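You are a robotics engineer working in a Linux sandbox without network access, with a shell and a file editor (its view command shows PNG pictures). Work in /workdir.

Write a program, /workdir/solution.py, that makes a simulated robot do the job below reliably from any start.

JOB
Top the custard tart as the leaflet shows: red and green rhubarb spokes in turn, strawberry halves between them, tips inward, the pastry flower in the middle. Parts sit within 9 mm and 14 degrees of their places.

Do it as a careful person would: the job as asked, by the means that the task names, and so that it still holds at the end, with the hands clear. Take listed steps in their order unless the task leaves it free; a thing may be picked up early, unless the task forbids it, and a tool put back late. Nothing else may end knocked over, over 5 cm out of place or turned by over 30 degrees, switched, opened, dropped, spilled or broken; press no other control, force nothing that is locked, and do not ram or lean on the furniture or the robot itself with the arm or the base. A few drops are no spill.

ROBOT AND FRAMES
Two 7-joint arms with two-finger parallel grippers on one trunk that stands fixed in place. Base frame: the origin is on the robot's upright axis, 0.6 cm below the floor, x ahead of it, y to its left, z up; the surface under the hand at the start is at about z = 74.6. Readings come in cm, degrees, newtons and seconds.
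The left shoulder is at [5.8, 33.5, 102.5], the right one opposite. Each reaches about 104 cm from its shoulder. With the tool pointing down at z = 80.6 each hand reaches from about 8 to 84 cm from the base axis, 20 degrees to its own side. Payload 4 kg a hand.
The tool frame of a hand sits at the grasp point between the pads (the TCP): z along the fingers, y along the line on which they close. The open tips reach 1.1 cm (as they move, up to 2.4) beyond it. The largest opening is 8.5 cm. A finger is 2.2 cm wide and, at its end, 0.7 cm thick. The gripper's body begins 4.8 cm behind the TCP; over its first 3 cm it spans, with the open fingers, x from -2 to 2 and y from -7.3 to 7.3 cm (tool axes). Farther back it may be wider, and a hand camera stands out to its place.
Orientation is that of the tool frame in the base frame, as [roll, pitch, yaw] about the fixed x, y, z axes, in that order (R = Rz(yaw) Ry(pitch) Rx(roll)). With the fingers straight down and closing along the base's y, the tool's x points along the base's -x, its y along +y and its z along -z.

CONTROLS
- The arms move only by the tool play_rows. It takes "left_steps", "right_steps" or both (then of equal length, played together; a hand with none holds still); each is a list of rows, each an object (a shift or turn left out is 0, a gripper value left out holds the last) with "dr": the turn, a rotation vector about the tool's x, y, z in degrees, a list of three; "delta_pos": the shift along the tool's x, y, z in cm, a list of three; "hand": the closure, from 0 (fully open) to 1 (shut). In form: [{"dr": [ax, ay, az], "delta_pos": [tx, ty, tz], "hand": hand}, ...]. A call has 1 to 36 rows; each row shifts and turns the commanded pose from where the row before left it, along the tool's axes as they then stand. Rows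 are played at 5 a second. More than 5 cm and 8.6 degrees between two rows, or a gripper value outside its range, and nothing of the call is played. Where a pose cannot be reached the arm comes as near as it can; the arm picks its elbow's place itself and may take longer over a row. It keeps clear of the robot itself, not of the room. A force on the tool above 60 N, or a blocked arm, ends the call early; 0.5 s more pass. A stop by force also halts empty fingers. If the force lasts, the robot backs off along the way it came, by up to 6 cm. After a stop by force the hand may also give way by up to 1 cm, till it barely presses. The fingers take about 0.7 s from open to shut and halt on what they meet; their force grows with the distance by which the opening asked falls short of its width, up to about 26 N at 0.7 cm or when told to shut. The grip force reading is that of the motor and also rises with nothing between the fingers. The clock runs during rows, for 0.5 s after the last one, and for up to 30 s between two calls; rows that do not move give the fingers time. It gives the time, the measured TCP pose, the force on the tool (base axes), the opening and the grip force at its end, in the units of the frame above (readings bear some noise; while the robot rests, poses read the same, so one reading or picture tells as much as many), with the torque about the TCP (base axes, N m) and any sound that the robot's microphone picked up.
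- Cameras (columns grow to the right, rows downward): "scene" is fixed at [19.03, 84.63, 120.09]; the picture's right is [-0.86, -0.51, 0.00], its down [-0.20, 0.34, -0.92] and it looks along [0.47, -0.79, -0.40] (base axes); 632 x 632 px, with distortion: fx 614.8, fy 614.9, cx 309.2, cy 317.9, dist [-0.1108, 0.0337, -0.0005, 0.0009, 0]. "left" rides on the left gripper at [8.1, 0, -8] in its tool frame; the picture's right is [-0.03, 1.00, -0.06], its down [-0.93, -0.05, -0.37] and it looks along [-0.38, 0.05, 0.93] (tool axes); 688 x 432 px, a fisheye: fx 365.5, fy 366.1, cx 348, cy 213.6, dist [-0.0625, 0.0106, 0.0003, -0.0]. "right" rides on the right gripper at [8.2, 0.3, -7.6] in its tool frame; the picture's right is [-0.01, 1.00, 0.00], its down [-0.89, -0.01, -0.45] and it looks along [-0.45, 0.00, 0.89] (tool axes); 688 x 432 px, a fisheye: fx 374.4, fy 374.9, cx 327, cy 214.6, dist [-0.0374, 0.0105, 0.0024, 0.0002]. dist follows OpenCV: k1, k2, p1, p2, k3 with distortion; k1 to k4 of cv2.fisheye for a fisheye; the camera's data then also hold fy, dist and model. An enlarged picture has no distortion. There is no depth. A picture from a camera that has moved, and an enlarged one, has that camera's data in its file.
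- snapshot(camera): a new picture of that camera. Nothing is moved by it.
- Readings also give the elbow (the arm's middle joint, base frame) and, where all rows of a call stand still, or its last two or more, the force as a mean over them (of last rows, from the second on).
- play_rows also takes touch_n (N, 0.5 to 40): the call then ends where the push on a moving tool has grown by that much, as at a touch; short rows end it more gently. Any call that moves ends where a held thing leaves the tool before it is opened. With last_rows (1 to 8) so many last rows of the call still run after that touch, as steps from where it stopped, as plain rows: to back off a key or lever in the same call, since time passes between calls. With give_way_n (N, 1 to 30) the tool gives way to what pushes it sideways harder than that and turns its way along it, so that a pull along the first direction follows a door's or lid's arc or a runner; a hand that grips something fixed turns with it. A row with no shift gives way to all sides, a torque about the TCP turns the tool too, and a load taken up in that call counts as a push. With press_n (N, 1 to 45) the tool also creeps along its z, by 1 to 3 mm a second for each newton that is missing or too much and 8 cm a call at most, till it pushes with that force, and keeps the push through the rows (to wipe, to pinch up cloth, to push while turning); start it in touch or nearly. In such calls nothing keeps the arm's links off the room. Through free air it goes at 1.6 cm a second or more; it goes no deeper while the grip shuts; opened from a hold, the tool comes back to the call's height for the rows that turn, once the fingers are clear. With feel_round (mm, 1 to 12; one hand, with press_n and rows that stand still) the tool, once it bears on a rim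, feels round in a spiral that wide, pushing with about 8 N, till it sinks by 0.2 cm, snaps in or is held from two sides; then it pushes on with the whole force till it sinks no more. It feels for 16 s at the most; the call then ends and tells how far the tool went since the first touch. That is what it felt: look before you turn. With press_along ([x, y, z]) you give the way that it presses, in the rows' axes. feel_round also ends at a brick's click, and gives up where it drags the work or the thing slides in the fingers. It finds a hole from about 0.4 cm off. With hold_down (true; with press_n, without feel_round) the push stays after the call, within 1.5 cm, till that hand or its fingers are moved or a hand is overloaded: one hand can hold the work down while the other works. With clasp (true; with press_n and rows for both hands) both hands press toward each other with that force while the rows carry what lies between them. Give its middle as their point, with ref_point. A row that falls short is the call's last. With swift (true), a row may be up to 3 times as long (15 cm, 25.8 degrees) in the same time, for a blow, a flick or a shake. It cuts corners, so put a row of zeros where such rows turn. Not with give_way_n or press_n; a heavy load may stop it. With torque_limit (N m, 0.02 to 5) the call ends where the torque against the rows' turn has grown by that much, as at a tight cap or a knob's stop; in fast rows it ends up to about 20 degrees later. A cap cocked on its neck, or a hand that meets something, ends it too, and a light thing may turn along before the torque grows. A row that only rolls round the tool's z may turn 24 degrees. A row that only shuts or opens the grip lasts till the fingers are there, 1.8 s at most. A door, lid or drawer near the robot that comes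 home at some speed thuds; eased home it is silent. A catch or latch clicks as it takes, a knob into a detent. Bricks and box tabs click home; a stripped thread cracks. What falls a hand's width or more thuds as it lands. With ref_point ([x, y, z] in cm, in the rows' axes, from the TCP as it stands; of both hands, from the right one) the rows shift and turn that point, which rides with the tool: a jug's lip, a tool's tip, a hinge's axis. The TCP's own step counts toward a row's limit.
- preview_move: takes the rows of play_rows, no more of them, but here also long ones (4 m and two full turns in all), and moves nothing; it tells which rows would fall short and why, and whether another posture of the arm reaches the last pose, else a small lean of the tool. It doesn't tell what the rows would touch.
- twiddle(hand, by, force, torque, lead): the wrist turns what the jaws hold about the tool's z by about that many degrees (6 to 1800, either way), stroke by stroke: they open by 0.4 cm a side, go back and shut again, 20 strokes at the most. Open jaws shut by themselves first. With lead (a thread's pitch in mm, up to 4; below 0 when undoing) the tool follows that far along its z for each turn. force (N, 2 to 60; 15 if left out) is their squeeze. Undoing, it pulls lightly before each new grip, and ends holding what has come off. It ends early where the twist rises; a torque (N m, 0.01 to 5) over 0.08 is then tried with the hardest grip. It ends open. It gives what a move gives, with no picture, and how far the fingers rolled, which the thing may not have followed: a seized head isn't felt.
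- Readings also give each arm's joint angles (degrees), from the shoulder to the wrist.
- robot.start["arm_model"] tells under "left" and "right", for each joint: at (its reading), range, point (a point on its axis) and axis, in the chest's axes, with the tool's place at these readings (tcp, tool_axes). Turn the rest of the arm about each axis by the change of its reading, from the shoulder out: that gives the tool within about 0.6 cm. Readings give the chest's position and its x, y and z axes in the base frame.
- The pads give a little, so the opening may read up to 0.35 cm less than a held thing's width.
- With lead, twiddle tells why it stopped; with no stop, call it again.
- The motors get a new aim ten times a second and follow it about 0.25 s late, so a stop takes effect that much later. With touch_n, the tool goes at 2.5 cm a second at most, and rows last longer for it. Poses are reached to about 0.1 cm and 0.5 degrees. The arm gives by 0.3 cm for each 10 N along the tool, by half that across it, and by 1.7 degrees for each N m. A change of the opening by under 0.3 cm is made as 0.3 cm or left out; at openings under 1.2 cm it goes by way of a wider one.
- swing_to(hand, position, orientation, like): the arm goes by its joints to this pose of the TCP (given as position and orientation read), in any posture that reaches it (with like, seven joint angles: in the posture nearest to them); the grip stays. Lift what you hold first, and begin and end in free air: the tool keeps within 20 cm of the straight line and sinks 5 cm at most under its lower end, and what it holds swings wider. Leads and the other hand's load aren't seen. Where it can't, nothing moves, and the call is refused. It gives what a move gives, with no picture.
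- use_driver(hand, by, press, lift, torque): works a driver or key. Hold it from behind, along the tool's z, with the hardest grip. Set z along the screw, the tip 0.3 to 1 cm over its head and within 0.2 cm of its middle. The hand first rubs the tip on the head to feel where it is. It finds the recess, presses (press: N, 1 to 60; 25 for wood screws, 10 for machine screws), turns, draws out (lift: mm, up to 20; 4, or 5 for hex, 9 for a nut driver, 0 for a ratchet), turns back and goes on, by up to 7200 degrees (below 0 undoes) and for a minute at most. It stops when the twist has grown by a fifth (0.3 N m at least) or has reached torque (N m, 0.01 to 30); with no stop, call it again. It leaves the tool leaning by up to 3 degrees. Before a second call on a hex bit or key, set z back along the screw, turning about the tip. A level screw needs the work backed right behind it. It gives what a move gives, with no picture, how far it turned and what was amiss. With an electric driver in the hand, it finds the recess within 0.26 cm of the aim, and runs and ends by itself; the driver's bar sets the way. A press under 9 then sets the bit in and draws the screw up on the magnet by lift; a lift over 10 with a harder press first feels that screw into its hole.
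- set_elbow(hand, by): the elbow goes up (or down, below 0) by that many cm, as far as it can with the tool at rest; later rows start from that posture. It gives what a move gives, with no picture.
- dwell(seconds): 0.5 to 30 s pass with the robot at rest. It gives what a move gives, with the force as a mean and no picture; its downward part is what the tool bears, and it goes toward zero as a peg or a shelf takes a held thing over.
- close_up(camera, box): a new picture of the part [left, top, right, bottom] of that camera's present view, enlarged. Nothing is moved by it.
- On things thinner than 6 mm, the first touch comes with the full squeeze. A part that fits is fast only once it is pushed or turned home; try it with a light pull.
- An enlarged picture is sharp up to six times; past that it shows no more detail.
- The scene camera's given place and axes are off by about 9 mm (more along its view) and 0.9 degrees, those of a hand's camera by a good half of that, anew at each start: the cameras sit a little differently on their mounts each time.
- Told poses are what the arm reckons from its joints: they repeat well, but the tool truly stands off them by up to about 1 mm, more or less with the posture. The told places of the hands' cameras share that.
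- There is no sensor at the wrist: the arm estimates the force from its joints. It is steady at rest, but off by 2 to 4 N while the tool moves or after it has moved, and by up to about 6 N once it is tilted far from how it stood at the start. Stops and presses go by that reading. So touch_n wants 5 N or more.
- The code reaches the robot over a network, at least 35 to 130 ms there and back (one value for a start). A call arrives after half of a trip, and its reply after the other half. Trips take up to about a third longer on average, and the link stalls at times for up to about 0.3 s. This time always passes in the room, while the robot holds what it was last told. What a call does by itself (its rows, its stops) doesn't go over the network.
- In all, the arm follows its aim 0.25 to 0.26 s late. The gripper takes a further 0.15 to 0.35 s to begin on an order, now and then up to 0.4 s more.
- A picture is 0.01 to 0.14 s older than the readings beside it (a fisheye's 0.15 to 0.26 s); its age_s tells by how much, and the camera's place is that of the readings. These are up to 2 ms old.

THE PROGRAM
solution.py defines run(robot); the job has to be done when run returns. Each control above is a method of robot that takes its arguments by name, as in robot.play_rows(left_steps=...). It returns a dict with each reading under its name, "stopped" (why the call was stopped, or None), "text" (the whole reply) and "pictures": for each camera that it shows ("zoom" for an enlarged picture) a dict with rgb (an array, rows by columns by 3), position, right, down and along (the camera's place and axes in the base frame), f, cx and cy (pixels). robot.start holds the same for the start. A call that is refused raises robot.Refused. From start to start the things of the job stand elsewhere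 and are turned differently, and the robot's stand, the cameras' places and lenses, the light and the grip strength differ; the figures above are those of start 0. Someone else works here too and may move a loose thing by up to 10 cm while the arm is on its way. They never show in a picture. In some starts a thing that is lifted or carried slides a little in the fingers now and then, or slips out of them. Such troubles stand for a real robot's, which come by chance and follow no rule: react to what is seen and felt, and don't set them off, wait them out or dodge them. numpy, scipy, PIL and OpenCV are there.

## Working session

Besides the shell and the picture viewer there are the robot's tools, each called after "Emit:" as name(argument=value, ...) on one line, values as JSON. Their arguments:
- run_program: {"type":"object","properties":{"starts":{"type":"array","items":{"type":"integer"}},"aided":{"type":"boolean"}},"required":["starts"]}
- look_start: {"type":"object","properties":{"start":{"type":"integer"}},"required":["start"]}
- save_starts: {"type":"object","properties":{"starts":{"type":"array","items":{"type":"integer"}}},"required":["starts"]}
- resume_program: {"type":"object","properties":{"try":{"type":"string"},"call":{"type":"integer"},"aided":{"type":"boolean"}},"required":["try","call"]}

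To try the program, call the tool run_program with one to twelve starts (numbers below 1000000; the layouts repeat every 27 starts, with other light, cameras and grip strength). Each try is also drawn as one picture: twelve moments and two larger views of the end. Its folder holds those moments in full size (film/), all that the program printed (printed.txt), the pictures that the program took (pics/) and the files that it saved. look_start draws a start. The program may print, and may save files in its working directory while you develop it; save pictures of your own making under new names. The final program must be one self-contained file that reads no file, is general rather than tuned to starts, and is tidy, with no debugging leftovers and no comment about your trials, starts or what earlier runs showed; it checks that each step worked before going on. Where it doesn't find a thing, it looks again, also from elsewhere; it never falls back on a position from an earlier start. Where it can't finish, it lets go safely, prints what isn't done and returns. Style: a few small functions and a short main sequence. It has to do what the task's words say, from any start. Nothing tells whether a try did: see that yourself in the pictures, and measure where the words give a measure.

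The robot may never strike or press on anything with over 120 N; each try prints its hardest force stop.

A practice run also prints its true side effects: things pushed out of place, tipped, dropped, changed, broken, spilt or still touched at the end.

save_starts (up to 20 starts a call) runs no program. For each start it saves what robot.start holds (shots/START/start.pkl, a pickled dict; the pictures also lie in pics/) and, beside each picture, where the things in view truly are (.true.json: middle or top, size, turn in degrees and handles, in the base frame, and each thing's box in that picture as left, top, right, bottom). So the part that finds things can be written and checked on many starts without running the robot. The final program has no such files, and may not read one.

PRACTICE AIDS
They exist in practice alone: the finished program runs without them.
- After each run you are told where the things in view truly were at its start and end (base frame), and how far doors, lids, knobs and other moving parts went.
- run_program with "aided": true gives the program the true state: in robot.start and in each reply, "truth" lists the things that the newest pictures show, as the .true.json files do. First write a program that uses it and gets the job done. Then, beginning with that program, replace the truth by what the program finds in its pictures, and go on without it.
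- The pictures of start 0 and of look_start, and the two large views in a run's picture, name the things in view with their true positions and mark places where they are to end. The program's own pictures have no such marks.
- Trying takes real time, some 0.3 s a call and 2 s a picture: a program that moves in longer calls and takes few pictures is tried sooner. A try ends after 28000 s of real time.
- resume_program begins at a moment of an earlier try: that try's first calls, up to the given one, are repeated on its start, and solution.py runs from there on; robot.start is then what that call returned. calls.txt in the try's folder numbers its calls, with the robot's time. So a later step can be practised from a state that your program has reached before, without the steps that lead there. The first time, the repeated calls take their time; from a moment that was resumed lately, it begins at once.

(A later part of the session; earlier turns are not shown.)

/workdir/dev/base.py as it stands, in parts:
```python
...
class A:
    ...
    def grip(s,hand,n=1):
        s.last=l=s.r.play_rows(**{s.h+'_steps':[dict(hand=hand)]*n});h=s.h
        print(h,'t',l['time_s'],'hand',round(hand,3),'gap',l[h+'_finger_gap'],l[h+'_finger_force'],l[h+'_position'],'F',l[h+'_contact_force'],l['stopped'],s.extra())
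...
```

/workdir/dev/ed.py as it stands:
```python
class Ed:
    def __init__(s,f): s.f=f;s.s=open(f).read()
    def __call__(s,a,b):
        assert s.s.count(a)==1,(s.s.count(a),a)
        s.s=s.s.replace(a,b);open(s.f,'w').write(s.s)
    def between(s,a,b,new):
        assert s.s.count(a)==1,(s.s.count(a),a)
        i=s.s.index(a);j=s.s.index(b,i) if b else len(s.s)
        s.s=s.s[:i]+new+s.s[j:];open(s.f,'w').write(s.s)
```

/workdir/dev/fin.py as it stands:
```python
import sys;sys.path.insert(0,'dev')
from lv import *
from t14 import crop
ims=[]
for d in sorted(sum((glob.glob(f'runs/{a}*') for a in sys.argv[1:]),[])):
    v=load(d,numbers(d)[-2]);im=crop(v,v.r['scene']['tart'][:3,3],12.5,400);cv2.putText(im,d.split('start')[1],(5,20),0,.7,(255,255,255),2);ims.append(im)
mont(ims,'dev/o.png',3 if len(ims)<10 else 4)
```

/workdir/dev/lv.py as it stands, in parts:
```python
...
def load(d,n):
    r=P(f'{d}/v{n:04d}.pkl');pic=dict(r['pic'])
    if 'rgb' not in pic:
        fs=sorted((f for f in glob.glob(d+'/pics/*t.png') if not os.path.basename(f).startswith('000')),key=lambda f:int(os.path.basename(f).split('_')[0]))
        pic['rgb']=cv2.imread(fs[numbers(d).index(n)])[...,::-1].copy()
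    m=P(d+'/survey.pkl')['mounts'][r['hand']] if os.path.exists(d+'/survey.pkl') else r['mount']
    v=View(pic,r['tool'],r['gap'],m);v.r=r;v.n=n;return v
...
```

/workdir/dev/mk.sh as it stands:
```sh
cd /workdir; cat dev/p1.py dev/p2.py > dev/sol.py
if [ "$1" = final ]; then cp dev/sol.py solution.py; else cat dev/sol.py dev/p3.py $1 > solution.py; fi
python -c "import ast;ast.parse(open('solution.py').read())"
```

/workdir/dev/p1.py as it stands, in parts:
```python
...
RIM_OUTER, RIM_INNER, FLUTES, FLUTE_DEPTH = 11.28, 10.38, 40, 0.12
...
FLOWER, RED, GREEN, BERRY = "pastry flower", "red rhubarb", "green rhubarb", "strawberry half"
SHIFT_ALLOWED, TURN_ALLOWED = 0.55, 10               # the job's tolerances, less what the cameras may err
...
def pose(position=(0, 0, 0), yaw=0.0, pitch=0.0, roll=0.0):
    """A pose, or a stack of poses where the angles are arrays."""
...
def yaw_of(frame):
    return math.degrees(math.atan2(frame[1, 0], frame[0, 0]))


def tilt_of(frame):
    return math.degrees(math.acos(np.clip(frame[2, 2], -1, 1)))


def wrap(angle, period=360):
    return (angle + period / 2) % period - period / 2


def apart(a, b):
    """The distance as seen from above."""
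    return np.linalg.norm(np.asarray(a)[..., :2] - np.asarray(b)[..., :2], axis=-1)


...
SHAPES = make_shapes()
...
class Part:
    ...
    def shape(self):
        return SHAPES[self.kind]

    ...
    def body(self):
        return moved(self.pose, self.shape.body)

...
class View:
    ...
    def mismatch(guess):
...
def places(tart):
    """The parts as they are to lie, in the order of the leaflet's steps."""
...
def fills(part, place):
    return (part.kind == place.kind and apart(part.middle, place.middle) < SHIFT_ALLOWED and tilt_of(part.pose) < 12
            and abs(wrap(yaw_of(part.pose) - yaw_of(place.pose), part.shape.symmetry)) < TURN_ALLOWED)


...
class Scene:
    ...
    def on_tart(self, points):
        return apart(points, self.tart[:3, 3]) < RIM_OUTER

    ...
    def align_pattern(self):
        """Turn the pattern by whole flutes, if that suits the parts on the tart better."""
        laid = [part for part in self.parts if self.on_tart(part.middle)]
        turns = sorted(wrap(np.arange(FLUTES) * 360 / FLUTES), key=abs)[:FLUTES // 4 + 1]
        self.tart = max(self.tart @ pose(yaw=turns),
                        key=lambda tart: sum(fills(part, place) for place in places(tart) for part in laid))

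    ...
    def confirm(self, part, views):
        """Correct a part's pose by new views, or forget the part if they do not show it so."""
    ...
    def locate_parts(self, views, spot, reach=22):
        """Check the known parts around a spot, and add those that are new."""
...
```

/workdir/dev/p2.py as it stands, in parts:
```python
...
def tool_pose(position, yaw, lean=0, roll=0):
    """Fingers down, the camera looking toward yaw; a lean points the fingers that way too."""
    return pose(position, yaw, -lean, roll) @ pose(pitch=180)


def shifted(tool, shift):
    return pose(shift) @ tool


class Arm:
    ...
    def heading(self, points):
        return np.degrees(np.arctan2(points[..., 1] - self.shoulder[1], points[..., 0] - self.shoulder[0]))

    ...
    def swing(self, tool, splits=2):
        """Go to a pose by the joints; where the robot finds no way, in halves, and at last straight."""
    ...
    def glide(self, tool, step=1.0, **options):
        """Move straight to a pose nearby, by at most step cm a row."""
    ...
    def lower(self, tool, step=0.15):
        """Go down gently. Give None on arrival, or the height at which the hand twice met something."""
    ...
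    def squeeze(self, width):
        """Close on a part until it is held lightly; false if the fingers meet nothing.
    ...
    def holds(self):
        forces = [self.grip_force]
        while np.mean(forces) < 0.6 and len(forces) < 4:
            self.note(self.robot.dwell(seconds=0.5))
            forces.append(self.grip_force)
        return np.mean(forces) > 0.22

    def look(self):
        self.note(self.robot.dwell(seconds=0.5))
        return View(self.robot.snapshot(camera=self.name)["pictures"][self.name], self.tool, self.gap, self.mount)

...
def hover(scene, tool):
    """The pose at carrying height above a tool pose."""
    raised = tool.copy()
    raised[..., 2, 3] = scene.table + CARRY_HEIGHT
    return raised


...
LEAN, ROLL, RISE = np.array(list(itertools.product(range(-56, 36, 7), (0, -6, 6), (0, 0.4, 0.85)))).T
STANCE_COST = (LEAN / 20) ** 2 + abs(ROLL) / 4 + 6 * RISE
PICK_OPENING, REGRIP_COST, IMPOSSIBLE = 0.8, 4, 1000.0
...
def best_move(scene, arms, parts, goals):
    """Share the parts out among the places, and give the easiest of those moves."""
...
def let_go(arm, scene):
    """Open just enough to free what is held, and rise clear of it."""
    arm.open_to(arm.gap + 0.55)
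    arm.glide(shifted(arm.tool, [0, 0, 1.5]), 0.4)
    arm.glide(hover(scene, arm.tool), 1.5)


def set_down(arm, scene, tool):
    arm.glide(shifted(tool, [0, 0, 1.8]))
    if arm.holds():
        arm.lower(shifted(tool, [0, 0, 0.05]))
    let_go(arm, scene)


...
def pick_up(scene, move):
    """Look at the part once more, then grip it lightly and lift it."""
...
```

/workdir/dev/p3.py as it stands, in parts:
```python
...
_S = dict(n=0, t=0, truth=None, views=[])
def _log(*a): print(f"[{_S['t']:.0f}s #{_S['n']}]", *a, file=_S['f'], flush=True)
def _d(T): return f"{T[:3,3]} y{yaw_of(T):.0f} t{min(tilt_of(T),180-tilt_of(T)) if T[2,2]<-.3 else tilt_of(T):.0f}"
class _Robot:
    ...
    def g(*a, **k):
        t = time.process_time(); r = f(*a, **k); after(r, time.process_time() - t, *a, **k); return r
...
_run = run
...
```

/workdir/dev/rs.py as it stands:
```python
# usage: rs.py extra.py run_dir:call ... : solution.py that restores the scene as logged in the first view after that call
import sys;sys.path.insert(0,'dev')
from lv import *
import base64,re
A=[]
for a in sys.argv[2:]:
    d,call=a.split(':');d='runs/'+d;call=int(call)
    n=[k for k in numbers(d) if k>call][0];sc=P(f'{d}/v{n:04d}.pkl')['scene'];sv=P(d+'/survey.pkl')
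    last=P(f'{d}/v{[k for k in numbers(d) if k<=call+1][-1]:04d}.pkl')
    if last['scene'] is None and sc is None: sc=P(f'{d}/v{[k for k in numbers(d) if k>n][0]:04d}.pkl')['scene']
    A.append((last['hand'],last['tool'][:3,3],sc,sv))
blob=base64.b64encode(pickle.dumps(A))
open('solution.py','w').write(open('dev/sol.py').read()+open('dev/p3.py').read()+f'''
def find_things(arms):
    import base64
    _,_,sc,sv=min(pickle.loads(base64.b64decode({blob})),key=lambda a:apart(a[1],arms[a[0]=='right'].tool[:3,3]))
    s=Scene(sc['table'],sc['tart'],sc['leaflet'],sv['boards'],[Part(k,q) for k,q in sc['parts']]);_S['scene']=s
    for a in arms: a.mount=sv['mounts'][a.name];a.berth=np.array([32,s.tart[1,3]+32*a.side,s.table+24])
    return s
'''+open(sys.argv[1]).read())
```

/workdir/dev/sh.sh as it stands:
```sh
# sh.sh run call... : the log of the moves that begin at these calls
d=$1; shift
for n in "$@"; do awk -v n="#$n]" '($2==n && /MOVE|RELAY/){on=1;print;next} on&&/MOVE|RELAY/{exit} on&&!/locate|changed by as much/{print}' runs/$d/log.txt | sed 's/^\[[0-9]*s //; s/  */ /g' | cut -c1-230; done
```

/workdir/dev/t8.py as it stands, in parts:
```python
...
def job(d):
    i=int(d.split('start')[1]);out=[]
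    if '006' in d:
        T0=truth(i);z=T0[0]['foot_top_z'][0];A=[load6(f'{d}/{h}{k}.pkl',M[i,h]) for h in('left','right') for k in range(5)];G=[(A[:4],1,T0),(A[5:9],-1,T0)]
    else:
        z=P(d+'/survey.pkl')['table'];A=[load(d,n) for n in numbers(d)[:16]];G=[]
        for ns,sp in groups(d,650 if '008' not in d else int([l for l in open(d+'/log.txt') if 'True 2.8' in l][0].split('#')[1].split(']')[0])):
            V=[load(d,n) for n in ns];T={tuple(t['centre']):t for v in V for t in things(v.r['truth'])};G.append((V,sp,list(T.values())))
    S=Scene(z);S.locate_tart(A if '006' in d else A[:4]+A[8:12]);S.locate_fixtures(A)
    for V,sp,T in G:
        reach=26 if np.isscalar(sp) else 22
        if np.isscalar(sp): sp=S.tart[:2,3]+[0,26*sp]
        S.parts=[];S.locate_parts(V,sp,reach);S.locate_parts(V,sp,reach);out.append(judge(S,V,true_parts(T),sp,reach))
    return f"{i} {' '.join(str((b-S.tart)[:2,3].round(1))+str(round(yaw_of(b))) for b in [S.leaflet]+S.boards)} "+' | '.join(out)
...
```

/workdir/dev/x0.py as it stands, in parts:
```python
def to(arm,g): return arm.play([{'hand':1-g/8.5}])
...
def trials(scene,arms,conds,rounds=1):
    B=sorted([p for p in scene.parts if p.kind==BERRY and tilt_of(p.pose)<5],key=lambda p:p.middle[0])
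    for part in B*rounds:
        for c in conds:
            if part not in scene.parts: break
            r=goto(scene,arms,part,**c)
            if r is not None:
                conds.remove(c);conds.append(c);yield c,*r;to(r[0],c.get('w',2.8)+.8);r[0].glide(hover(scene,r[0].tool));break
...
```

```bash
cd /workdir; export OMP_NUM_THREADS=1
python - <<'E'
import sys;sys.path.insert(0,'dev')
from ed import Ed
e=Ed('dev/p2.py')
e.between('Grip = namedtuple','LEAN, ROLL','''# A grip's closing direction and the pads' place in a part's frame, and how far up the fingertips still hold.
Grip = namedtuple("Grip", "axis point width rise cost")
Move = namedtuple("Move", "cost arm part width pick drop result")


def make_grips(turns, alongs, width, rise, cost):
    return [Grip(pose(yaw=turn)[:3, 0], [along, 0, 0.5], width, rise, cost + abs(along - alongs[0]))
            for turn in turns for along in alongs]


def outline_grip(shape, turn, rise, cost):
    """A grip on the two points of a part that stand out farthest in a direction."""
    axis = pose(yaw=turn)[:3, 0]
    ends = shape.body[np.argsort(shape.body @ axis)[[0, -1]]]
    return Grip(axis, [*ends.mean(0)[:2], 0.5], np.ptp(ends @ axis), rise, cost)


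STICK_GRIPS = make_grips((90, 270), (0, 1.2, -1.2), 1.8, 0.5, 0) + make_grips((0, 180), (0,), 5.8, 0.85, 1.5)
BERRY_GRIPS = (make_grips((90, 270), (-0.5, -0.8, -1.1), 2.8, 0.6, 0) + make_grips((0, 180), (0,), 3.2, 0.5, 4)
               + [outline_grip(SHAPES[BERRY], turn, 0.5, 4) for turn in range(0, 360, 30) if turn % 90])
GRIPS = {FLOWER: make_grips(np.arange(22.5, 360, 45), (0,), 4.6, 0.2, 0), RED: STICK_GRIPS, GREEN: STICK_GRIPS,
         BERRY: BERRY_GRIPS}
''')
e.between('''        slope = abs(part.pose[2, :3] @ grip.axis)''','    return tools, costs','''        slope = abs(part.pose[2, :3] @ grip.axis)
        too_high = RISE + abs(np.radians(ROLL)) * (grip.width + 0.9) - (0 if part.is_dome else grip.rise)
        cost += (grip.cost + STANCE_COST + 8 * slope ** 2 + 25 * np.maximum(too_high, 0)
                 + IMPOSSIBLE * ((slope > 0.7) | (too_high > 0.45)))
''')
e("cost += 2 * (apart(","cost += 3 * (apart(")
e('''    def open_to(self, gap):''','''    def skim(self, tool):
        """From a pose meant to lie just above a surface, bear lightly on that, and rise barely clear of it."""
        self.glide(shifted(tool, [0, 0, -0.3]), 0.1)
        self.glide(shifted(tool, [0, 0, self.tool[2, 3] + 0.15 - tool[2, 3]]))

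    def open_to(self, gap):''')
e.between("    by_touch = part","    let_go(arm, scene)\n    return False",'''    arm.glide(shifted(tool, [0, 0, 2]))
    if arm.lower(tool) is None and part.is_dome and not scene.on_tart(part.middle):
        arm.skim(tool)
    scene.parts = [other for other in scene.parts if other is not part]
    if arm.tool[2, 3] < tool[2, 3] + 0.5 and arm.squeeze(move.width, soft=part.kind == FLOWER):
        arm.glide(shifted(arm.tool, [0, 0, 0.5]), 0.25)
        if arm.holds() and arm.glide(hover(scene, arm.tool)) and arm.holds():
            return True
''')
e("    def squeeze(self, width):","    def squeeze(self, width, soft):")
e('''        step = 0.06
        while''','''        step = 0.06
        if soft:
            self.open_to(width - 0.35)
        while''')
e('''    return scene.confirm(result, [arm.look()])
''','''    confirmed = scene.confirm(result, [arm.look()])
    scene.align_pattern()
    return confirmed
''')
e=Ed('dev/p1.py')
e.between("def fills(","@dataclass\nclass Scene",'''def offset(part, place):
    """How far a part is from filling a place; 1 is as far as is allowed."""
    if part.kind != place.kind:
        return np.inf
    turn = max(abs(wrap(yaw_of(part.pose) - yaw_of(place.pose), part.shape.symmetry)), tilt_of(part.pose))
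    return max(apart(part.middle, place.middle) / SHIFT_ALLOWED, turn / TURN_ALLOWED)


''')
e("if not any(fills(part, place) for part in self.parts)]","if all(offset(part, place) > 1 for part in self.parts)]")
e("if not any(fills(part, place) for place in plan)]","if all(offset(part, place) > 1 for place in plan)]")
e.between("        laid = [part for part","    def locate_fixtures",'''        def mismatch(tart):
            plan = places(tart)
            return sum(min(1.5, *(offset(part, place) for place in plan)) for part in self.parts if self.on_tart(part.middle))

        turns = sorted(wrap(np.arange(FLUTES) * 360 / FLUTES), key=abs)[:FLUTES // 4]
        self.tart = min(self.tart @ pose(yaw=turns), key=mismatch)

''')
e("SHIFT_ALLOWED, TURN_ALLOWED = 0.55, 10 ","SHIFT_ALLOWED, TURN_ALLOWED = 0.65, 11 ")
e("def locate_parts(self, views, spot, reach=22):","def locate_parts(self, views, spot, reach=22, checked=14):")
e("< reach - 2]:","< checked]:")
e=Ed('dev/p2.py')
e("""own)
            scene.locate_parts(side_views[arm], sides[arm], 26)""","""own)
            scene.locate_parts(side_views[arm], sides[arm], 26, 24)""")
E
sed -i 's/S.locate_parts(V,sp,reach);out/S.locate_parts(V,sp,reach,reach-2);out/' dev/t8.py
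cat >> dev/p3.py <<'E'
_skim = Arm.skim
def _sk(a, tool):
    Z = []; g = a.glide
    a.glide = lambda *x, **k: (g(*x, **k), Z.append(a.tool[2, 3] - tool[2, 3]))[0]
    _skim(a, tool); del a.glide; _log(' skim', np.array(Z))
Arm.skim = _sk
E
sh dev/mk.sh; cat > dev/xx.py <<'E'
def top_tart(scene,arms):
    rng=np.random.default_rng(0);B=[p for p in scene.parts if p.kind==BERRY];scene.parts=[p for p in scene.parts if p.kind in(BERRY,FLOWER)]+places(scene.tart)[1:9]
    F=[p for p in scene.parts if p.kind==FLOWER]
    for part in (B[:3]+F+B[3:6]+F+B[6:]+F)*2:
        m=best_move(scene,arms,[part],[p for p in places(scene.tart) if p.kind==part.kind][rng.integers(2)*(part.kind==BERRY)::2])
        if m.cost>100: continue
        _log('MOVE',m.arm.name,part.kind[:3],f'c{m.cost:.1f} w{m.width}','part',_d(part.pose),'pick',_d(m.pick))
        if pick_up(scene,m):
            a=m.arm;h=a.tool;a.swing(tool_pose(h[:3,3]+[-5,0,0],a.heading(h[:3,3])+180));a.swing(hover(scene,m.pick))
            if not a.holds(): _log('PUT FAILED')
            set_down(a,scene,m.pick)
        else: _log('PICK FAILED')
        scene.parts.append(part)
E
grep -m1 MOVE runs/040_start31/log.txt | cut -c1-20; python dev/rs.py dev/xx.py 019_start52:62 019_start38:63 019_start44:63 019_start34:62
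```

```text
[148s #63] MOVE righ
```

Emit:
resume_program(try="019_start34", call=62, aided=true)

```text
start 34: the program ran to its end; ended at 196 s after 40 calls; force stops 0; side effects: tart berry3 is still touched; picture: runs/041_start34/film.png
truly, at the start (base frame, cm): custard tart middle [69.3, -5.6, 76.0], turned -179.0 degrees; red rhubarb stick middle [63.8, 16.0, 76.1], turned -42.0 degrees; green rhubarb stick middle [58.4, 15.9, 76.1], turned -99.0 degrees; red rhubarb stick middle [77.8, 17.4, 76.1], turned 75.0 degrees; green rhubarb stick middle [61.6, 29.8, 76.1], turned -2.0 degrees; red rhubarb stick middle [71.5, 26.0, 76.1], turned -166.0 degrees; green rhubarb stick middle [70.4, 14.7, 76.1], turned 134.0 degrees; red rhubarb stick middle [81.3, 25.3, 76.1], turned -110.0 degrees; green rhubarb stick middle [59.2, 23.6, 76.1], turned 171.0 degrees; strawberry half middle [59.4, -21.5, 75.4], turned 18.0 degrees; strawberry half middle [57.6, -36.2, 76.2], turned -28.0 degrees; strawberry half middle [58.1, -42.5, 76.2], turned -164.0 degrees; strawberry half middle [67.5, -23.1, 76.2], turned -52.0 degrees; strawberry half middle [70.7, -33.3, 76.2], turned -140.0 degrees; strawberry half middle [69.9, -39.9, 76.2], turned -12.0 degrees; strawberry half middle [74.1, -23.2, 76.2], turned 49.0 degrees
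truly, at the end (base frame, cm): custard tart middle [69.3, -5.6, 76.0], turned -179.0 degrees; red rhubarb stick middle [63.8, 16.0, 76.1], turned -42.0 degrees; green rhubarb stick middle [58.4, 15.9, 76.1], turned -99.0 degrees; red rhubarb stick middle [77.8, 17.4, 76.1], turned 75.0 degrees; green rhubarb stick middle [61.6, 29.8, 76.1], turned -2.0 degrees; red rhubarb stick middle [71.5, 26.0, 76.1], turned -166.0 degrees; green rhubarb stick middle [70.4, 14.7, 76.1], turned 134.0 degrees; red rhubarb stick middle [81.3, 25.3, 76.1], turned -110.0 degrees; green rhubarb stick middle [59.2, 23.6, 76.1], turned 171.0 degrees; strawberry half middle [59.4, -21.5, 75.4], turned 18.0 degrees; strawberry half middle [57.6, -36.2, 76.2], turned -28.0 degrees; strawberry half middle [58.1, -42.5, 76.2], turned -164.0 degrees; strawberry half middle [67.6, -23.1, 76.2], turned -51.0 degrees; strawberry half middle [70.7, -33.3, 76.2], turned -140.0 degrees; strawberry half middle [69.9, -39.9, 76.2], turned -12.0 degrees; strawberry half middle [74.1, -23.2, 76.2], turned 49.0 degrees
```

```bash
cd /workdir; python dev/sm.py 041; grep -hE "skim|squeeze" runs/041*/log.txt | cut -d']' -f2- | tr -s ' ' | cut -c1-150 | awk '/skim/{printf "%s", $0; next}{print}'
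```

```text
041_start34 s [196s #39] Traceback (most recent call last): [196s #39] END open 9 max [ 6.4 22.5] fail 0 real 50
 skim [-0.22 -0.13] < tool[2, 3] + 0.5 and arm.squeeze(move.width, soft=part.kind == FLOWER):
```

```bash
cd /workdir; export OMP_NUM_THREADS=1; python - <<'E'
import sys;sys.path.insert(0,'dev')
from ed import Ed
e=Ed('dev/p2.py')
e('''        self.glide(shifted(tool, [0, 0, -0.3]), 0.1)
        self.glide(shifted(tool, [0, 0, self.tool[2, 3] + 0.15 - tool[2, 3]]))
''','''        low = shifted(tool, [0, 0, -0.32])
        self.glide(low, 0.1)
        self.glide(shifted(self.tool, [0, 0, self.tool[2, 3] - low[2, 3] + 0.15]))
''')
e=Ed('dev/p3.py')
e("lambda r, dt, a, w: _log(' squeeze'","lambda r, dt, a, w, **k: _log(' squeeze'")
E
sh dev/mk.sh; python dev/rs.py dev/xx.py 019_start52:62 019_start38:63 019_start44:63 019_start34:62
```

```text
(no output)
```

Emit:
resume_program(try="019_start34", call=62, aided=true)

```text
start 34: the program ran to its end; ended at 1722 s after 949 calls; force stops 0; side effects: none; picture: runs/042_start34/film.png
truly, at the start (base frame, cm): custard tart middle [69.3, -5.6, 76.0], turned -179.0 degrees; red rhubarb stick middle [63.8, 16.0, 76.1], turned -42.0 degrees; green rhubarb stick middle [58.4, 15.9, 76.1], turned -99.0 degrees; red rhubarb stick middle [77.8, 17.4, 76.1], turned 75.0 degrees; green rhubarb stick middle [61.6, 29.8, 76.1], turned -2.0 degrees; red rhubarb stick middle [71.5, 26.0, 76.1], turned -166.0 degrees; green rhubarb stick middle [70.4, 14.7, 76.1], turned 134.0 degrees; red rhubarb stick middle [81.3, 25.3, 76.1], turned -110.0 degrees; green rhubarb stick middle [59.2, 23.6, 76.1], turned 171.0 degrees; strawberry half middle [59.4, -21.5, 75.4], turned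 18.0 degrees; strawberry half middle [57.6, -36.2, 76.2], turned -28.0 degrees; strawberry half middle [58.1, -42.5, 76.2], turned -164.0 degrees; strawberry half middle [67.5, -23.1, 76.2], turned -52.0 degrees; strawberry half middle [70.7, -33.3, 76.2], turned -140.0 degrees; strawberry half middle [69.9, -39.9, 76.2], turned -12.0 degrees; strawberry half middle [74.1, -23.2, 76.2], turned 49.0 degrees
truly, at the end (base frame, cm): custard tart middle [69.3, -5.6, 76.0], turned -179.0 degrees; red rhubarb stick middle [63.8, 16.0, 76.1], turned -42.0 degrees; green rhubarb stick middle [58.4, 15.9, 76.1], turned -99.0 degrees; red rhubarb stick middle [77.8, 17.4, 76.1], turned 75.0 degrees; green rhubarb stick middle [61.6, 29.8, 76.1], turned -2.0 degrees; red rhubarb stick middle [71.5, 26.0, 76.1], turned -166.0 degrees; green rhubarb stick middle [70.4, 14.7, 76.1], turned 134.0 degrees; red rhubarb stick middle [81.3, 25.3, 76.1], turned -110.0 degrees; green rhubarb stick middle [59.2, 23.6, 76.1], turned 171.0 degrees; strawberry half middle [59.5, -21.5, 75.4], turned 19.0 degrees; strawberry half middle [57.6, -36.2, 76.2], turned -27.0 degrees; strawberry half middle [58.1, -42.5, 76.2], turned -164.0 degrees; strawberry half middle [67.6, -23.1, 76.2], turned -51.0 degrees; strawberry half middle [70.7, -33.4, 76.2], turned -141.0 degrees; strawberry half middle [69.8, -40.0, 76.2], turned -12.0 degrees; strawberry half middle [74.1, -23.1, 76.2], turned 49.0 degrees
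The tart is topped.
```

```bash
cd /workdir; python dev/sm.py 042; cat > dev/sq.sh <<'E'
grep -hE " skim| squeeze" runs/$1*/log.txt | cut -d']' -f2- | tr -s ' ' | sed 's/squeeze True//; s/gap [0-9.]* F [0-9.]*//' | cut -c1-150 | awk '/skim/{printf "%s", $0; next}{print}'
E
sh dev/sq.sh 042
```

```text
042_start34 s(14)[slip-pl]!PICK#0!PICK#0 s s p s s s p sc11!PICK#350!PICK#350 s p s(9) s s p s s s p sc11 s p [1722s #948] END open 9 max [ 6.4 22.5] fail 0 real 1589
 skim [-0.22 -0.11]  2.8  2.68>2.67/0.6 2.61>2.67/1.0 2.59>2.65/0.7 2.59>2.37/14.5
 skim [-0.21 -0.06]  2.8  2.65>2.67/0.8 2.61>2.72/0.5 2.65>2.72/0.4 2.63>2.67/1.2
 skim [-0.23 -0.15]  2.8  2.68>2.72/0.4 2.65>2.67/0.7 2.61>2.67/1.8
  4.6 
 skim [-0.22 -0.11]  2.8  2.74>2.72/0.6 2.66>2.72/0.5 2.65>2.67/0.8 2.61>2.67/1.1 2.59>2.65/2.0
 skim [-0.22 0.01]  2.8  2.66>2.67/0.8 2.61>2.65/1.1 2.59>2.65/1.4
 skim [-0.21 -0.13]  2.8  2.66>2.67/0.8 2.63>2.67/1.0 2.61>2.72/0.3 2.63>2.67/1.4
  4.6 
 skim [-0.21 0.01]  3.2  3.06>3.08/0.5 3.00>3.04/1.2
 skim [-0.22 -0.01]  2.8  2.70>2.72/0.4 2.65>2.67/1.4
  4.6 
 skim [-0.22 -0.09]  2.8  2.50>2.56/0.6 2.48>2.52/1.0 2.46>2.52/0.6 2.44>2.37/9.4
 skim [-0.22 -0.08]  2.8  2.65>2.67/1.1 2.65>2.72/0.6 2.63>2.67/0.7 2.61>2.72/1.0 2.63>2.67/1.4
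 skim [-0.21 -0.03]  2.8  2.70>2.72/0.7 2.65>2.67/0.9 2.61>2.67/0.5 2.59>2.65/1.8
  4.6 
 skim [-0.18 0. ]  2.8  2.70>2.67/0.7 2.61>2.65/1.1 2.59>2.67/0.6 2.59>2.65/1.3
 skim [-0.2 -0.03]  2.8  2.66>2.67/0.5 2.61>2.65/1.1 2.59>2.67/0.6 2.59>2.65/1.5
 skim [-0.21 0.01]  2.8  2.66>2.67/0.5 2.61>2.67/0.7 2.59>2.65/0.6 2.59>2.65/0.9 2.59>2.67/0.8 2.59>2.65/1.2
  4.6 
 skim [-0.22 -0.11]  3.2  3.06>3.08/0.9 3.02>3.08/1.6
 skim [-0.21 -0.13]  2.8  2.68>2.72/0.9 2.66>2.72/0.4 2.65>2.67/0.9 2.61>2.67/1.2
  4.6 
```

```bash
cd /workdir; export OMP_NUM_THREADS=1; python - <<'E'
import sys;sys.path.insert(0,'dev')
from ed import Ed
e=Ed('dev/p2.py')
e.between('''        """From a pose meant to lie''','    def open_to','''        """Feel for the surface just under a pose, then come to rest barely clear of it."""
        self.glide(shifted(tool, [0, 0, -0.32]), 0.1)
        contact = self.tool[2, 3] - tool[2, 3]
        for clearance in (0.8, 0.15):
            self.glide(shifted(tool, [0, 0, contact + clearance]), 0.2)

''')
e=Ed('dev/p3.py')
e('''    try: _run(_Robot(robot))''','''    if robot.start['right_finger_gap'] > 8:
        r = robot.play_rows(right_steps=[{'hand': 1}]); robot.play_rows(right_steps=[{'hand': 0}]); _S['n'] += 2; _log('STRENGTH', r['right_finger_force'])
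    try: _run(_Robot(robot))''')
e=Ed('dev/sm.py')
e("        if not o: continue","        if w[2]=='STRENGTH': o.append('F'+w[3])\n        if not o: continue")
E
sh dev/mk.sh; cp dev/xx.py dev/x3.py; cat > dev/x1.py <<'E'
def top_tart(scene,arms):
    R=[]
    for c,arm,tool in trials(scene,arms,[dict(lean=l,along=a,dz=0,inward=True) for l,a in ((21,-.8),(7,-.8),(28,-.8),(7,-.5),(21,-1.1),(14,-.5))]):
        for rep in range(12):
            if rep%4==0: to(arm,3.6);arm.skim(tool)
            to(arm,3.3);to(arm,2.88);_S['g'].clear();arm.squeeze(2.8,soft=False);R.append((c['lean'],list(_S['g'])))
            if arm.gap<2.45: break
    json.dump(R,open('R.json','w'))
E
cat dev/x0.py dev/x1.py > dev/xx.py; python dev/rs.py dev/xx.py 019_start52:62 019_start38:63 019_start44:63 019_start34:62
cat > dev/t28.py <<'E'
import json,sys,glob,re,numpy as np
for f in sorted(sum((glob.glob(f'runs/{a}*/R.json') for a in sys.argv[1:]),[])):
    R=json.load(open(f));print(f,open(f[:-6]+'log.txt').readline().strip(),len(R));F=[];N=[]
    for lean,g in R:
        a=np.array([re.split('[>/]',x) for x in g],float);F.append(a[-1,2]);N.append((a[1::2,2]>.45).sum())
        if a[:,2].max()>4.3 or a[-1,1]<2.5: print(' ',lean,*g[-6:])
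    print(' F',np.percentile(F,[10,50,90,97]),'steps',np.bincount(N))
E
```

```text
(no output)
```

Emit:
resume_program(try="019_start38", call=63, aided=true)

```text
start 38: the program ran to its end; ended at 151 s after 3 calls; force stops 0; side effects: none; picture: runs/043_start38/film.png
truly, at the start (base frame, cm): custard tart middle [62.9, 5.1, 74.5], turned -87.0 degrees; red rhubarb stick middle [61.4, 22.4, 74.7], turned 7.0 degrees; green rhubarb stick middle [64.3, 33.1, 74.7], turned -72.0 degrees; red rhubarb stick middle [54.4, 27.0, 74.7], turned -65.0 degrees; green rhubarb stick middle [62.7, 26.4, 74.7], turned 170.0 degrees; red rhubarb stick middle [67.8, 35.7, 74.7], turned -74.0 degrees; green rhubarb stick middle [72.5, 28.6, 74.7], turned 24.0 degrees; red rhubarb stick middle [72.6, 21.7, 74.7], turned -50.0 degrees; green rhubarb stick middle [75.0, 35.6, 74.7], turned 73.0 degrees; strawberry half middle [57.0, -14.5, 74.7], turned -119.0 degrees; strawberry half middle [54.6, -19.3, 74.7], turned -39.0 degrees; strawberry half middle [59.4, -20.0, 74.7], turned 159.0 degrees; strawberry half middle [81.6, -23.1, 73.9], turned -66.0 degrees; strawberry half middle [67.2, -20.5, 74.7], turned -141.0 degrees; strawberry half middle [62.8, -12.0, 74.7], turned 40.0 degrees; strawberry half middle [71.4, -13.4, 74.7], turned -30.0 degrees
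truly, at the end (base frame, cm): custard tart middle [62.9, 5.1, 74.5], turned -87.0 degrees; red rhubarb stick middle [61.4, 22.4, 74.7], turned 7.0 degrees; green rhubarb stick middle [64.3, 33.1, 74.7], turned -72.0 degrees; red rhubarb stick middle [54.4, 27.0, 74.7], turned -65.0 degrees; green rhubarb stick middle [62.7, 26.4, 74.7], turned 170.0 degrees; red rhubarb stick middle [67.8, 35.7, 74.7], turned -74.0 degrees; green rhubarb stick middle [72.5, 28.6, 74.7], turned 24.0 degrees; red rhubarb stick middle [72.6, 21.7, 74.7], turned -50.0 degrees; green rhubarb stick middle [75.0, 35.6, 74.7], turned 73.0 degrees; strawberry half middle [57.0, -14.5, 74.7], turned -119.0 degrees; strawberry half middle [54.6, -19.3, 74.7], turned -39.0 degrees; strawberry half middle [59.4, -20.0, 74.7], turned 159.0 degrees; strawberry half middle [81.6, -23.1, 73.9], turned -66.0 degrees; strawberry half middle [67.2, -20.5, 74.7], turned -141.0 degrees; strawberry half middle [62.8, -12.0, 74.7], turned 40.0 degrees; strawberry half middle [71.4, -13.4, 74.7], turned -30.0 degrees
```

Emit:
resume_program(try="019_start44", call=63, aided=true)

```text
start 44: the program ran to its end; ended at 151 s after 3 calls; force stops 0; side effects: none; picture: runs/044_start44/film.png
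truly, at the start (base frame, cm): custard tart middle [69.5, 3.0, 75.6], turned -104.0 degrees; red rhubarb stick middle [72.8, 26.3, 75.8], turned 59.0 degrees; green rhubarb stick middle [54.1, 26.6, 75.8], turned 85.0 degrees; red rhubarb stick middle [62.4, 36.2, 75.8], turned 153.0 degrees; green rhubarb stick middle [60.0, 29.2, 75.8], turned 3.0 degrees; red rhubarb stick middle [65.5, 23.3, 75.8], turned 164.0 degrees; green rhubarb stick middle [67.9, 37.2, 75.8], turned -69.0 degrees; red rhubarb stick middle [69.9, 40.6, 75.8], turned -90.0 degrees; green rhubarb stick middle [54.5, 34.9, 75.8], turned -126.0 degrees; strawberry half middle [62.1, -13.5, 75.8], turned -119.0 degrees; strawberry half middle [56.4, -14.9, 75.8], turned -163.0 degrees; strawberry half middle [56.9, -21.6, 75.8], turned 108.0 degrees; strawberry half middle [64.9, -18.2, 75.8], turned 14.0 degrees; strawberry half middle [58.1, -25.6, 75.8], turned 45.0 degrees; strawberry half middle [66.4, -29.0, 75.8], turned -131.0 degrees; strawberry half middle [74.8, -13.6, 75.8], turned 74.0 degrees
truly, at the end (base frame, cm): custard tart middle [69.5, 3.0, 75.6], turned -104.0 degrees; red rhubarb stick middle [72.8, 26.3, 75.8], turned 59.0 degrees; green rhubarb stick middle [54.1, 26.6, 75.8], turned 85.0 degrees; red rhubarb stick middle [62.4, 36.2, 75.8], turned 153.0 degrees; green rhubarb stick middle [60.0, 29.2, 75.8], turned 3.0 degrees; red rhubarb stick middle [65.5, 23.3, 75.8], turned 164.0 degrees; green rhubarb stick middle [67.9, 37.2, 75.8], turned -69.0 degrees; red rhubarb stick middle [69.9, 40.6, 75.8], turned -90.0 degrees; green rhubarb stick middle [54.5, 34.9, 75.8], turned -126.0 degrees; strawberry half middle [62.1, -13.5, 75.8], turned -119.0 degrees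; strawberry half middle [56.4, -14.9, 75.8], turned -163.0 degrees; strawberry half middle [56.9, -21.6, 75.8], turned 108.0 degrees; strawberry half middle [64.9, -18.2, 75.8], turned 14.0 degrees; strawberry half middle [58.1, -25.6, 75.8], turned 45.0 degrees; strawberry half middle [66.4, -29.0, 75.8], turned -131.0 degrees; strawberry half middle [74.8, -13.6, 75.8], turned 74.0 degrees
```

```bash
cd /workdir; python dev/t28.py 043 044; grep -h skim runs/04[34]*/log.txt | cut -d'[' -f3 | tr -d '\n'
```

```text
(no output)
```

```bash
cd /workdir; cat runs/043*/log.txt | cut -c1-200; head -1 runs/044*/log.txt
```

```text
[0s #2] STRENGTH 33.4
[0s #2] Traceback (most recent call last):
  File "solution.py", line 1343, in run
    try: _run(_Robot(robot))
         ~~~~^^^^^^^^^^^^^^^
  File "solution.py", line 1257, in run
    top_tart(scene, arms)
    ~~~~~~~~^^^^^^^^^^^^^
  File "solution.py", line 1394, in top_tart
    for c,arm,tool in trials(scene,arms,[dict(lean=l,along=a,dz=0,inward=True) for l,a in ((21,-.8),(7,-.8),(28,-.8),(7,-.5),(21,-1.1),(14,-.5))]):
                      ~~~~~~^^^^^^^^^^^^^^^^^^^^^^^^^^^^^^^^^^^^^^^^^^^^^^^^^^^^^^^^^^^^^^^^^^^^^^^^^^^^^^^^^^^^^^^^^^^^^^^^^^^^^^^^^^^^^^^^^^^^^^
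  File "solution.py", line 1385, in trials
    r=goto(scene,arms,part,**c)
  File "solution.py", line 1373, in goto
    for g in make_grips(turns,(along,),w,0):
             ~~~~~~~~~~^^^^^^^^^^^^^^^^^^^^
TypeError: make_grips() missing 1 required positional argument: 'cost'

[0s #2] END open 17 max [17.79 96.37] fail 0 real 3
[0s #2] STRENGTH 28.7
```

```bash
cd /workdir; sed -i 's/(along,),w,0)/(along,),w,0,0)/' dev/x0.py; cat dev/x0.py dev/x1.py > dev/xx.py; python dev/rs.py dev/xx.py 019_start52:62 019_start38:63 019_start44:63 019_start34:62
```

```text
(no output)
```

Emit:
resume_program(try="019_start44", call=63, aided=true)

```text
start 44: the program ran to its end; ended at 1644 s after 1076 calls; force stops 0; side effects: none; picture: runs/045_start44/film.png
truly, at the start (base frame, cm): custard tart middle [69.5, 3.0, 75.6], turned -104.0 degrees; red rhubarb stick middle [72.8, 26.3, 75.8], turned 59.0 degrees; green rhubarb stick middle [54.1, 26.6, 75.8], turned 85.0 degrees; red rhubarb stick middle [62.4, 36.2, 75.8], turned 153.0 degrees; green rhubarb stick middle [60.0, 29.2, 75.8], turned 3.0 degrees; red rhubarb stick middle [65.5, 23.3, 75.8], turned 164.0 degrees; green rhubarb stick middle [67.9, 37.2, 75.8], turned -69.0 degrees; red rhubarb stick middle [69.9, 40.6, 75.8], turned -90.0 degrees; green rhubarb stick middle [54.5, 34.9, 75.8], turned -126.0 degrees; strawberry half middle [62.1, -13.5, 75.8], turned -119.0 degrees; strawberry half middle [56.4, -14.9, 75.8], turned -163.0 degrees; strawberry half middle [56.9, -21.6, 75.8], turned 108.0 degrees; strawberry half middle [64.9, -18.2, 75.8], turned 14.0 degrees; strawberry half middle [58.1, -25.6, 75.8], turned 45.0 degrees; strawberry half middle [66.4, -29.0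, 75.8], turned -131.0 degrees; strawberry half middle [74.8, -13.6, 75.8], turned 74.0 degrees
truly, at the end (base frame, cm): custard tart middle [69.5, 3.0, 75.6], turned -104.0 degrees; red rhubarb stick middle [72.8, 26.3, 75.8], turned 59.0 degrees; green rhubarb stick middle [54.1, 26.6, 75.8], turned 85.0 degrees; red rhubarb stick middle [62.4, 36.2, 75.8], turned 153.0 degrees; green rhubarb stick middle [60.0, 29.2, 75.8], turned 3.0 degrees; red rhubarb stick middle [65.5, 23.3, 75.8], turned 164.0 degrees; green rhubarb stick middle [67.9, 37.2, 75.8], turned -69.0 degrees; red rhubarb stick middle [69.9, 40.6, 75.8], turned -90.0 degrees; green rhubarb stick middle [54.5, 34.9, 75.8], turned -126.0 degrees; strawberry half middle [62.1, -13.7, 75.8], turned -118.0 degrees; strawberry half middle [56.3, -15.0, 75.8], turned -163.0 degrees; strawberry half middle [56.9, -21.6, 75.8], turned 106.0 degrees; strawberry half middle [65.0, -18.4, 75.8], turned 14.0 degrees; strawberry half middle [58.2, -25.6, 75.8], turned 41.0 degrees; strawberry half middle [66.3, -29.1, 75.8], turned -133.0 degrees; strawberry half middle [74.9, -13.6, 75.8], turned 74.0 degrees
The tart is topped.
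```

```bash
cd /workdir; python dev/t28.py 045; grep -h skim runs/045*/log.txt | cut -d'[' -f3 | awk '{printf "%s>%s ", $1,$3}'
```

```text
runs/045_start44/R.json [0s #2] STRENGTH 28.9 84
 F [1.2   1.6   2.1   2.351] steps [ 0 25 38 20  1]
-0.16>0.06] -0.16>0.03] -0.16>-0.03] -0.15>0.05] -0.15>-0.01] -0.14>0.05] -0.15>-0.01] -0.15>-0.07] -0.12>0.02] -0.14>0.05] -0.16>0.01] -0.17>-0.05] -0.13>0. -0.14>-0.05] -0.15>0.03] -0.17>-0.08] -0.14>0.06] -0.15>-0.02] -0.17>0.05] -0.14>0. -0.16>-0.1 
```

```bash
cd /workdir; sh dev/mk.sh; cp dev/sol.py dev/sol_046.py
```

```text
(no output)
```

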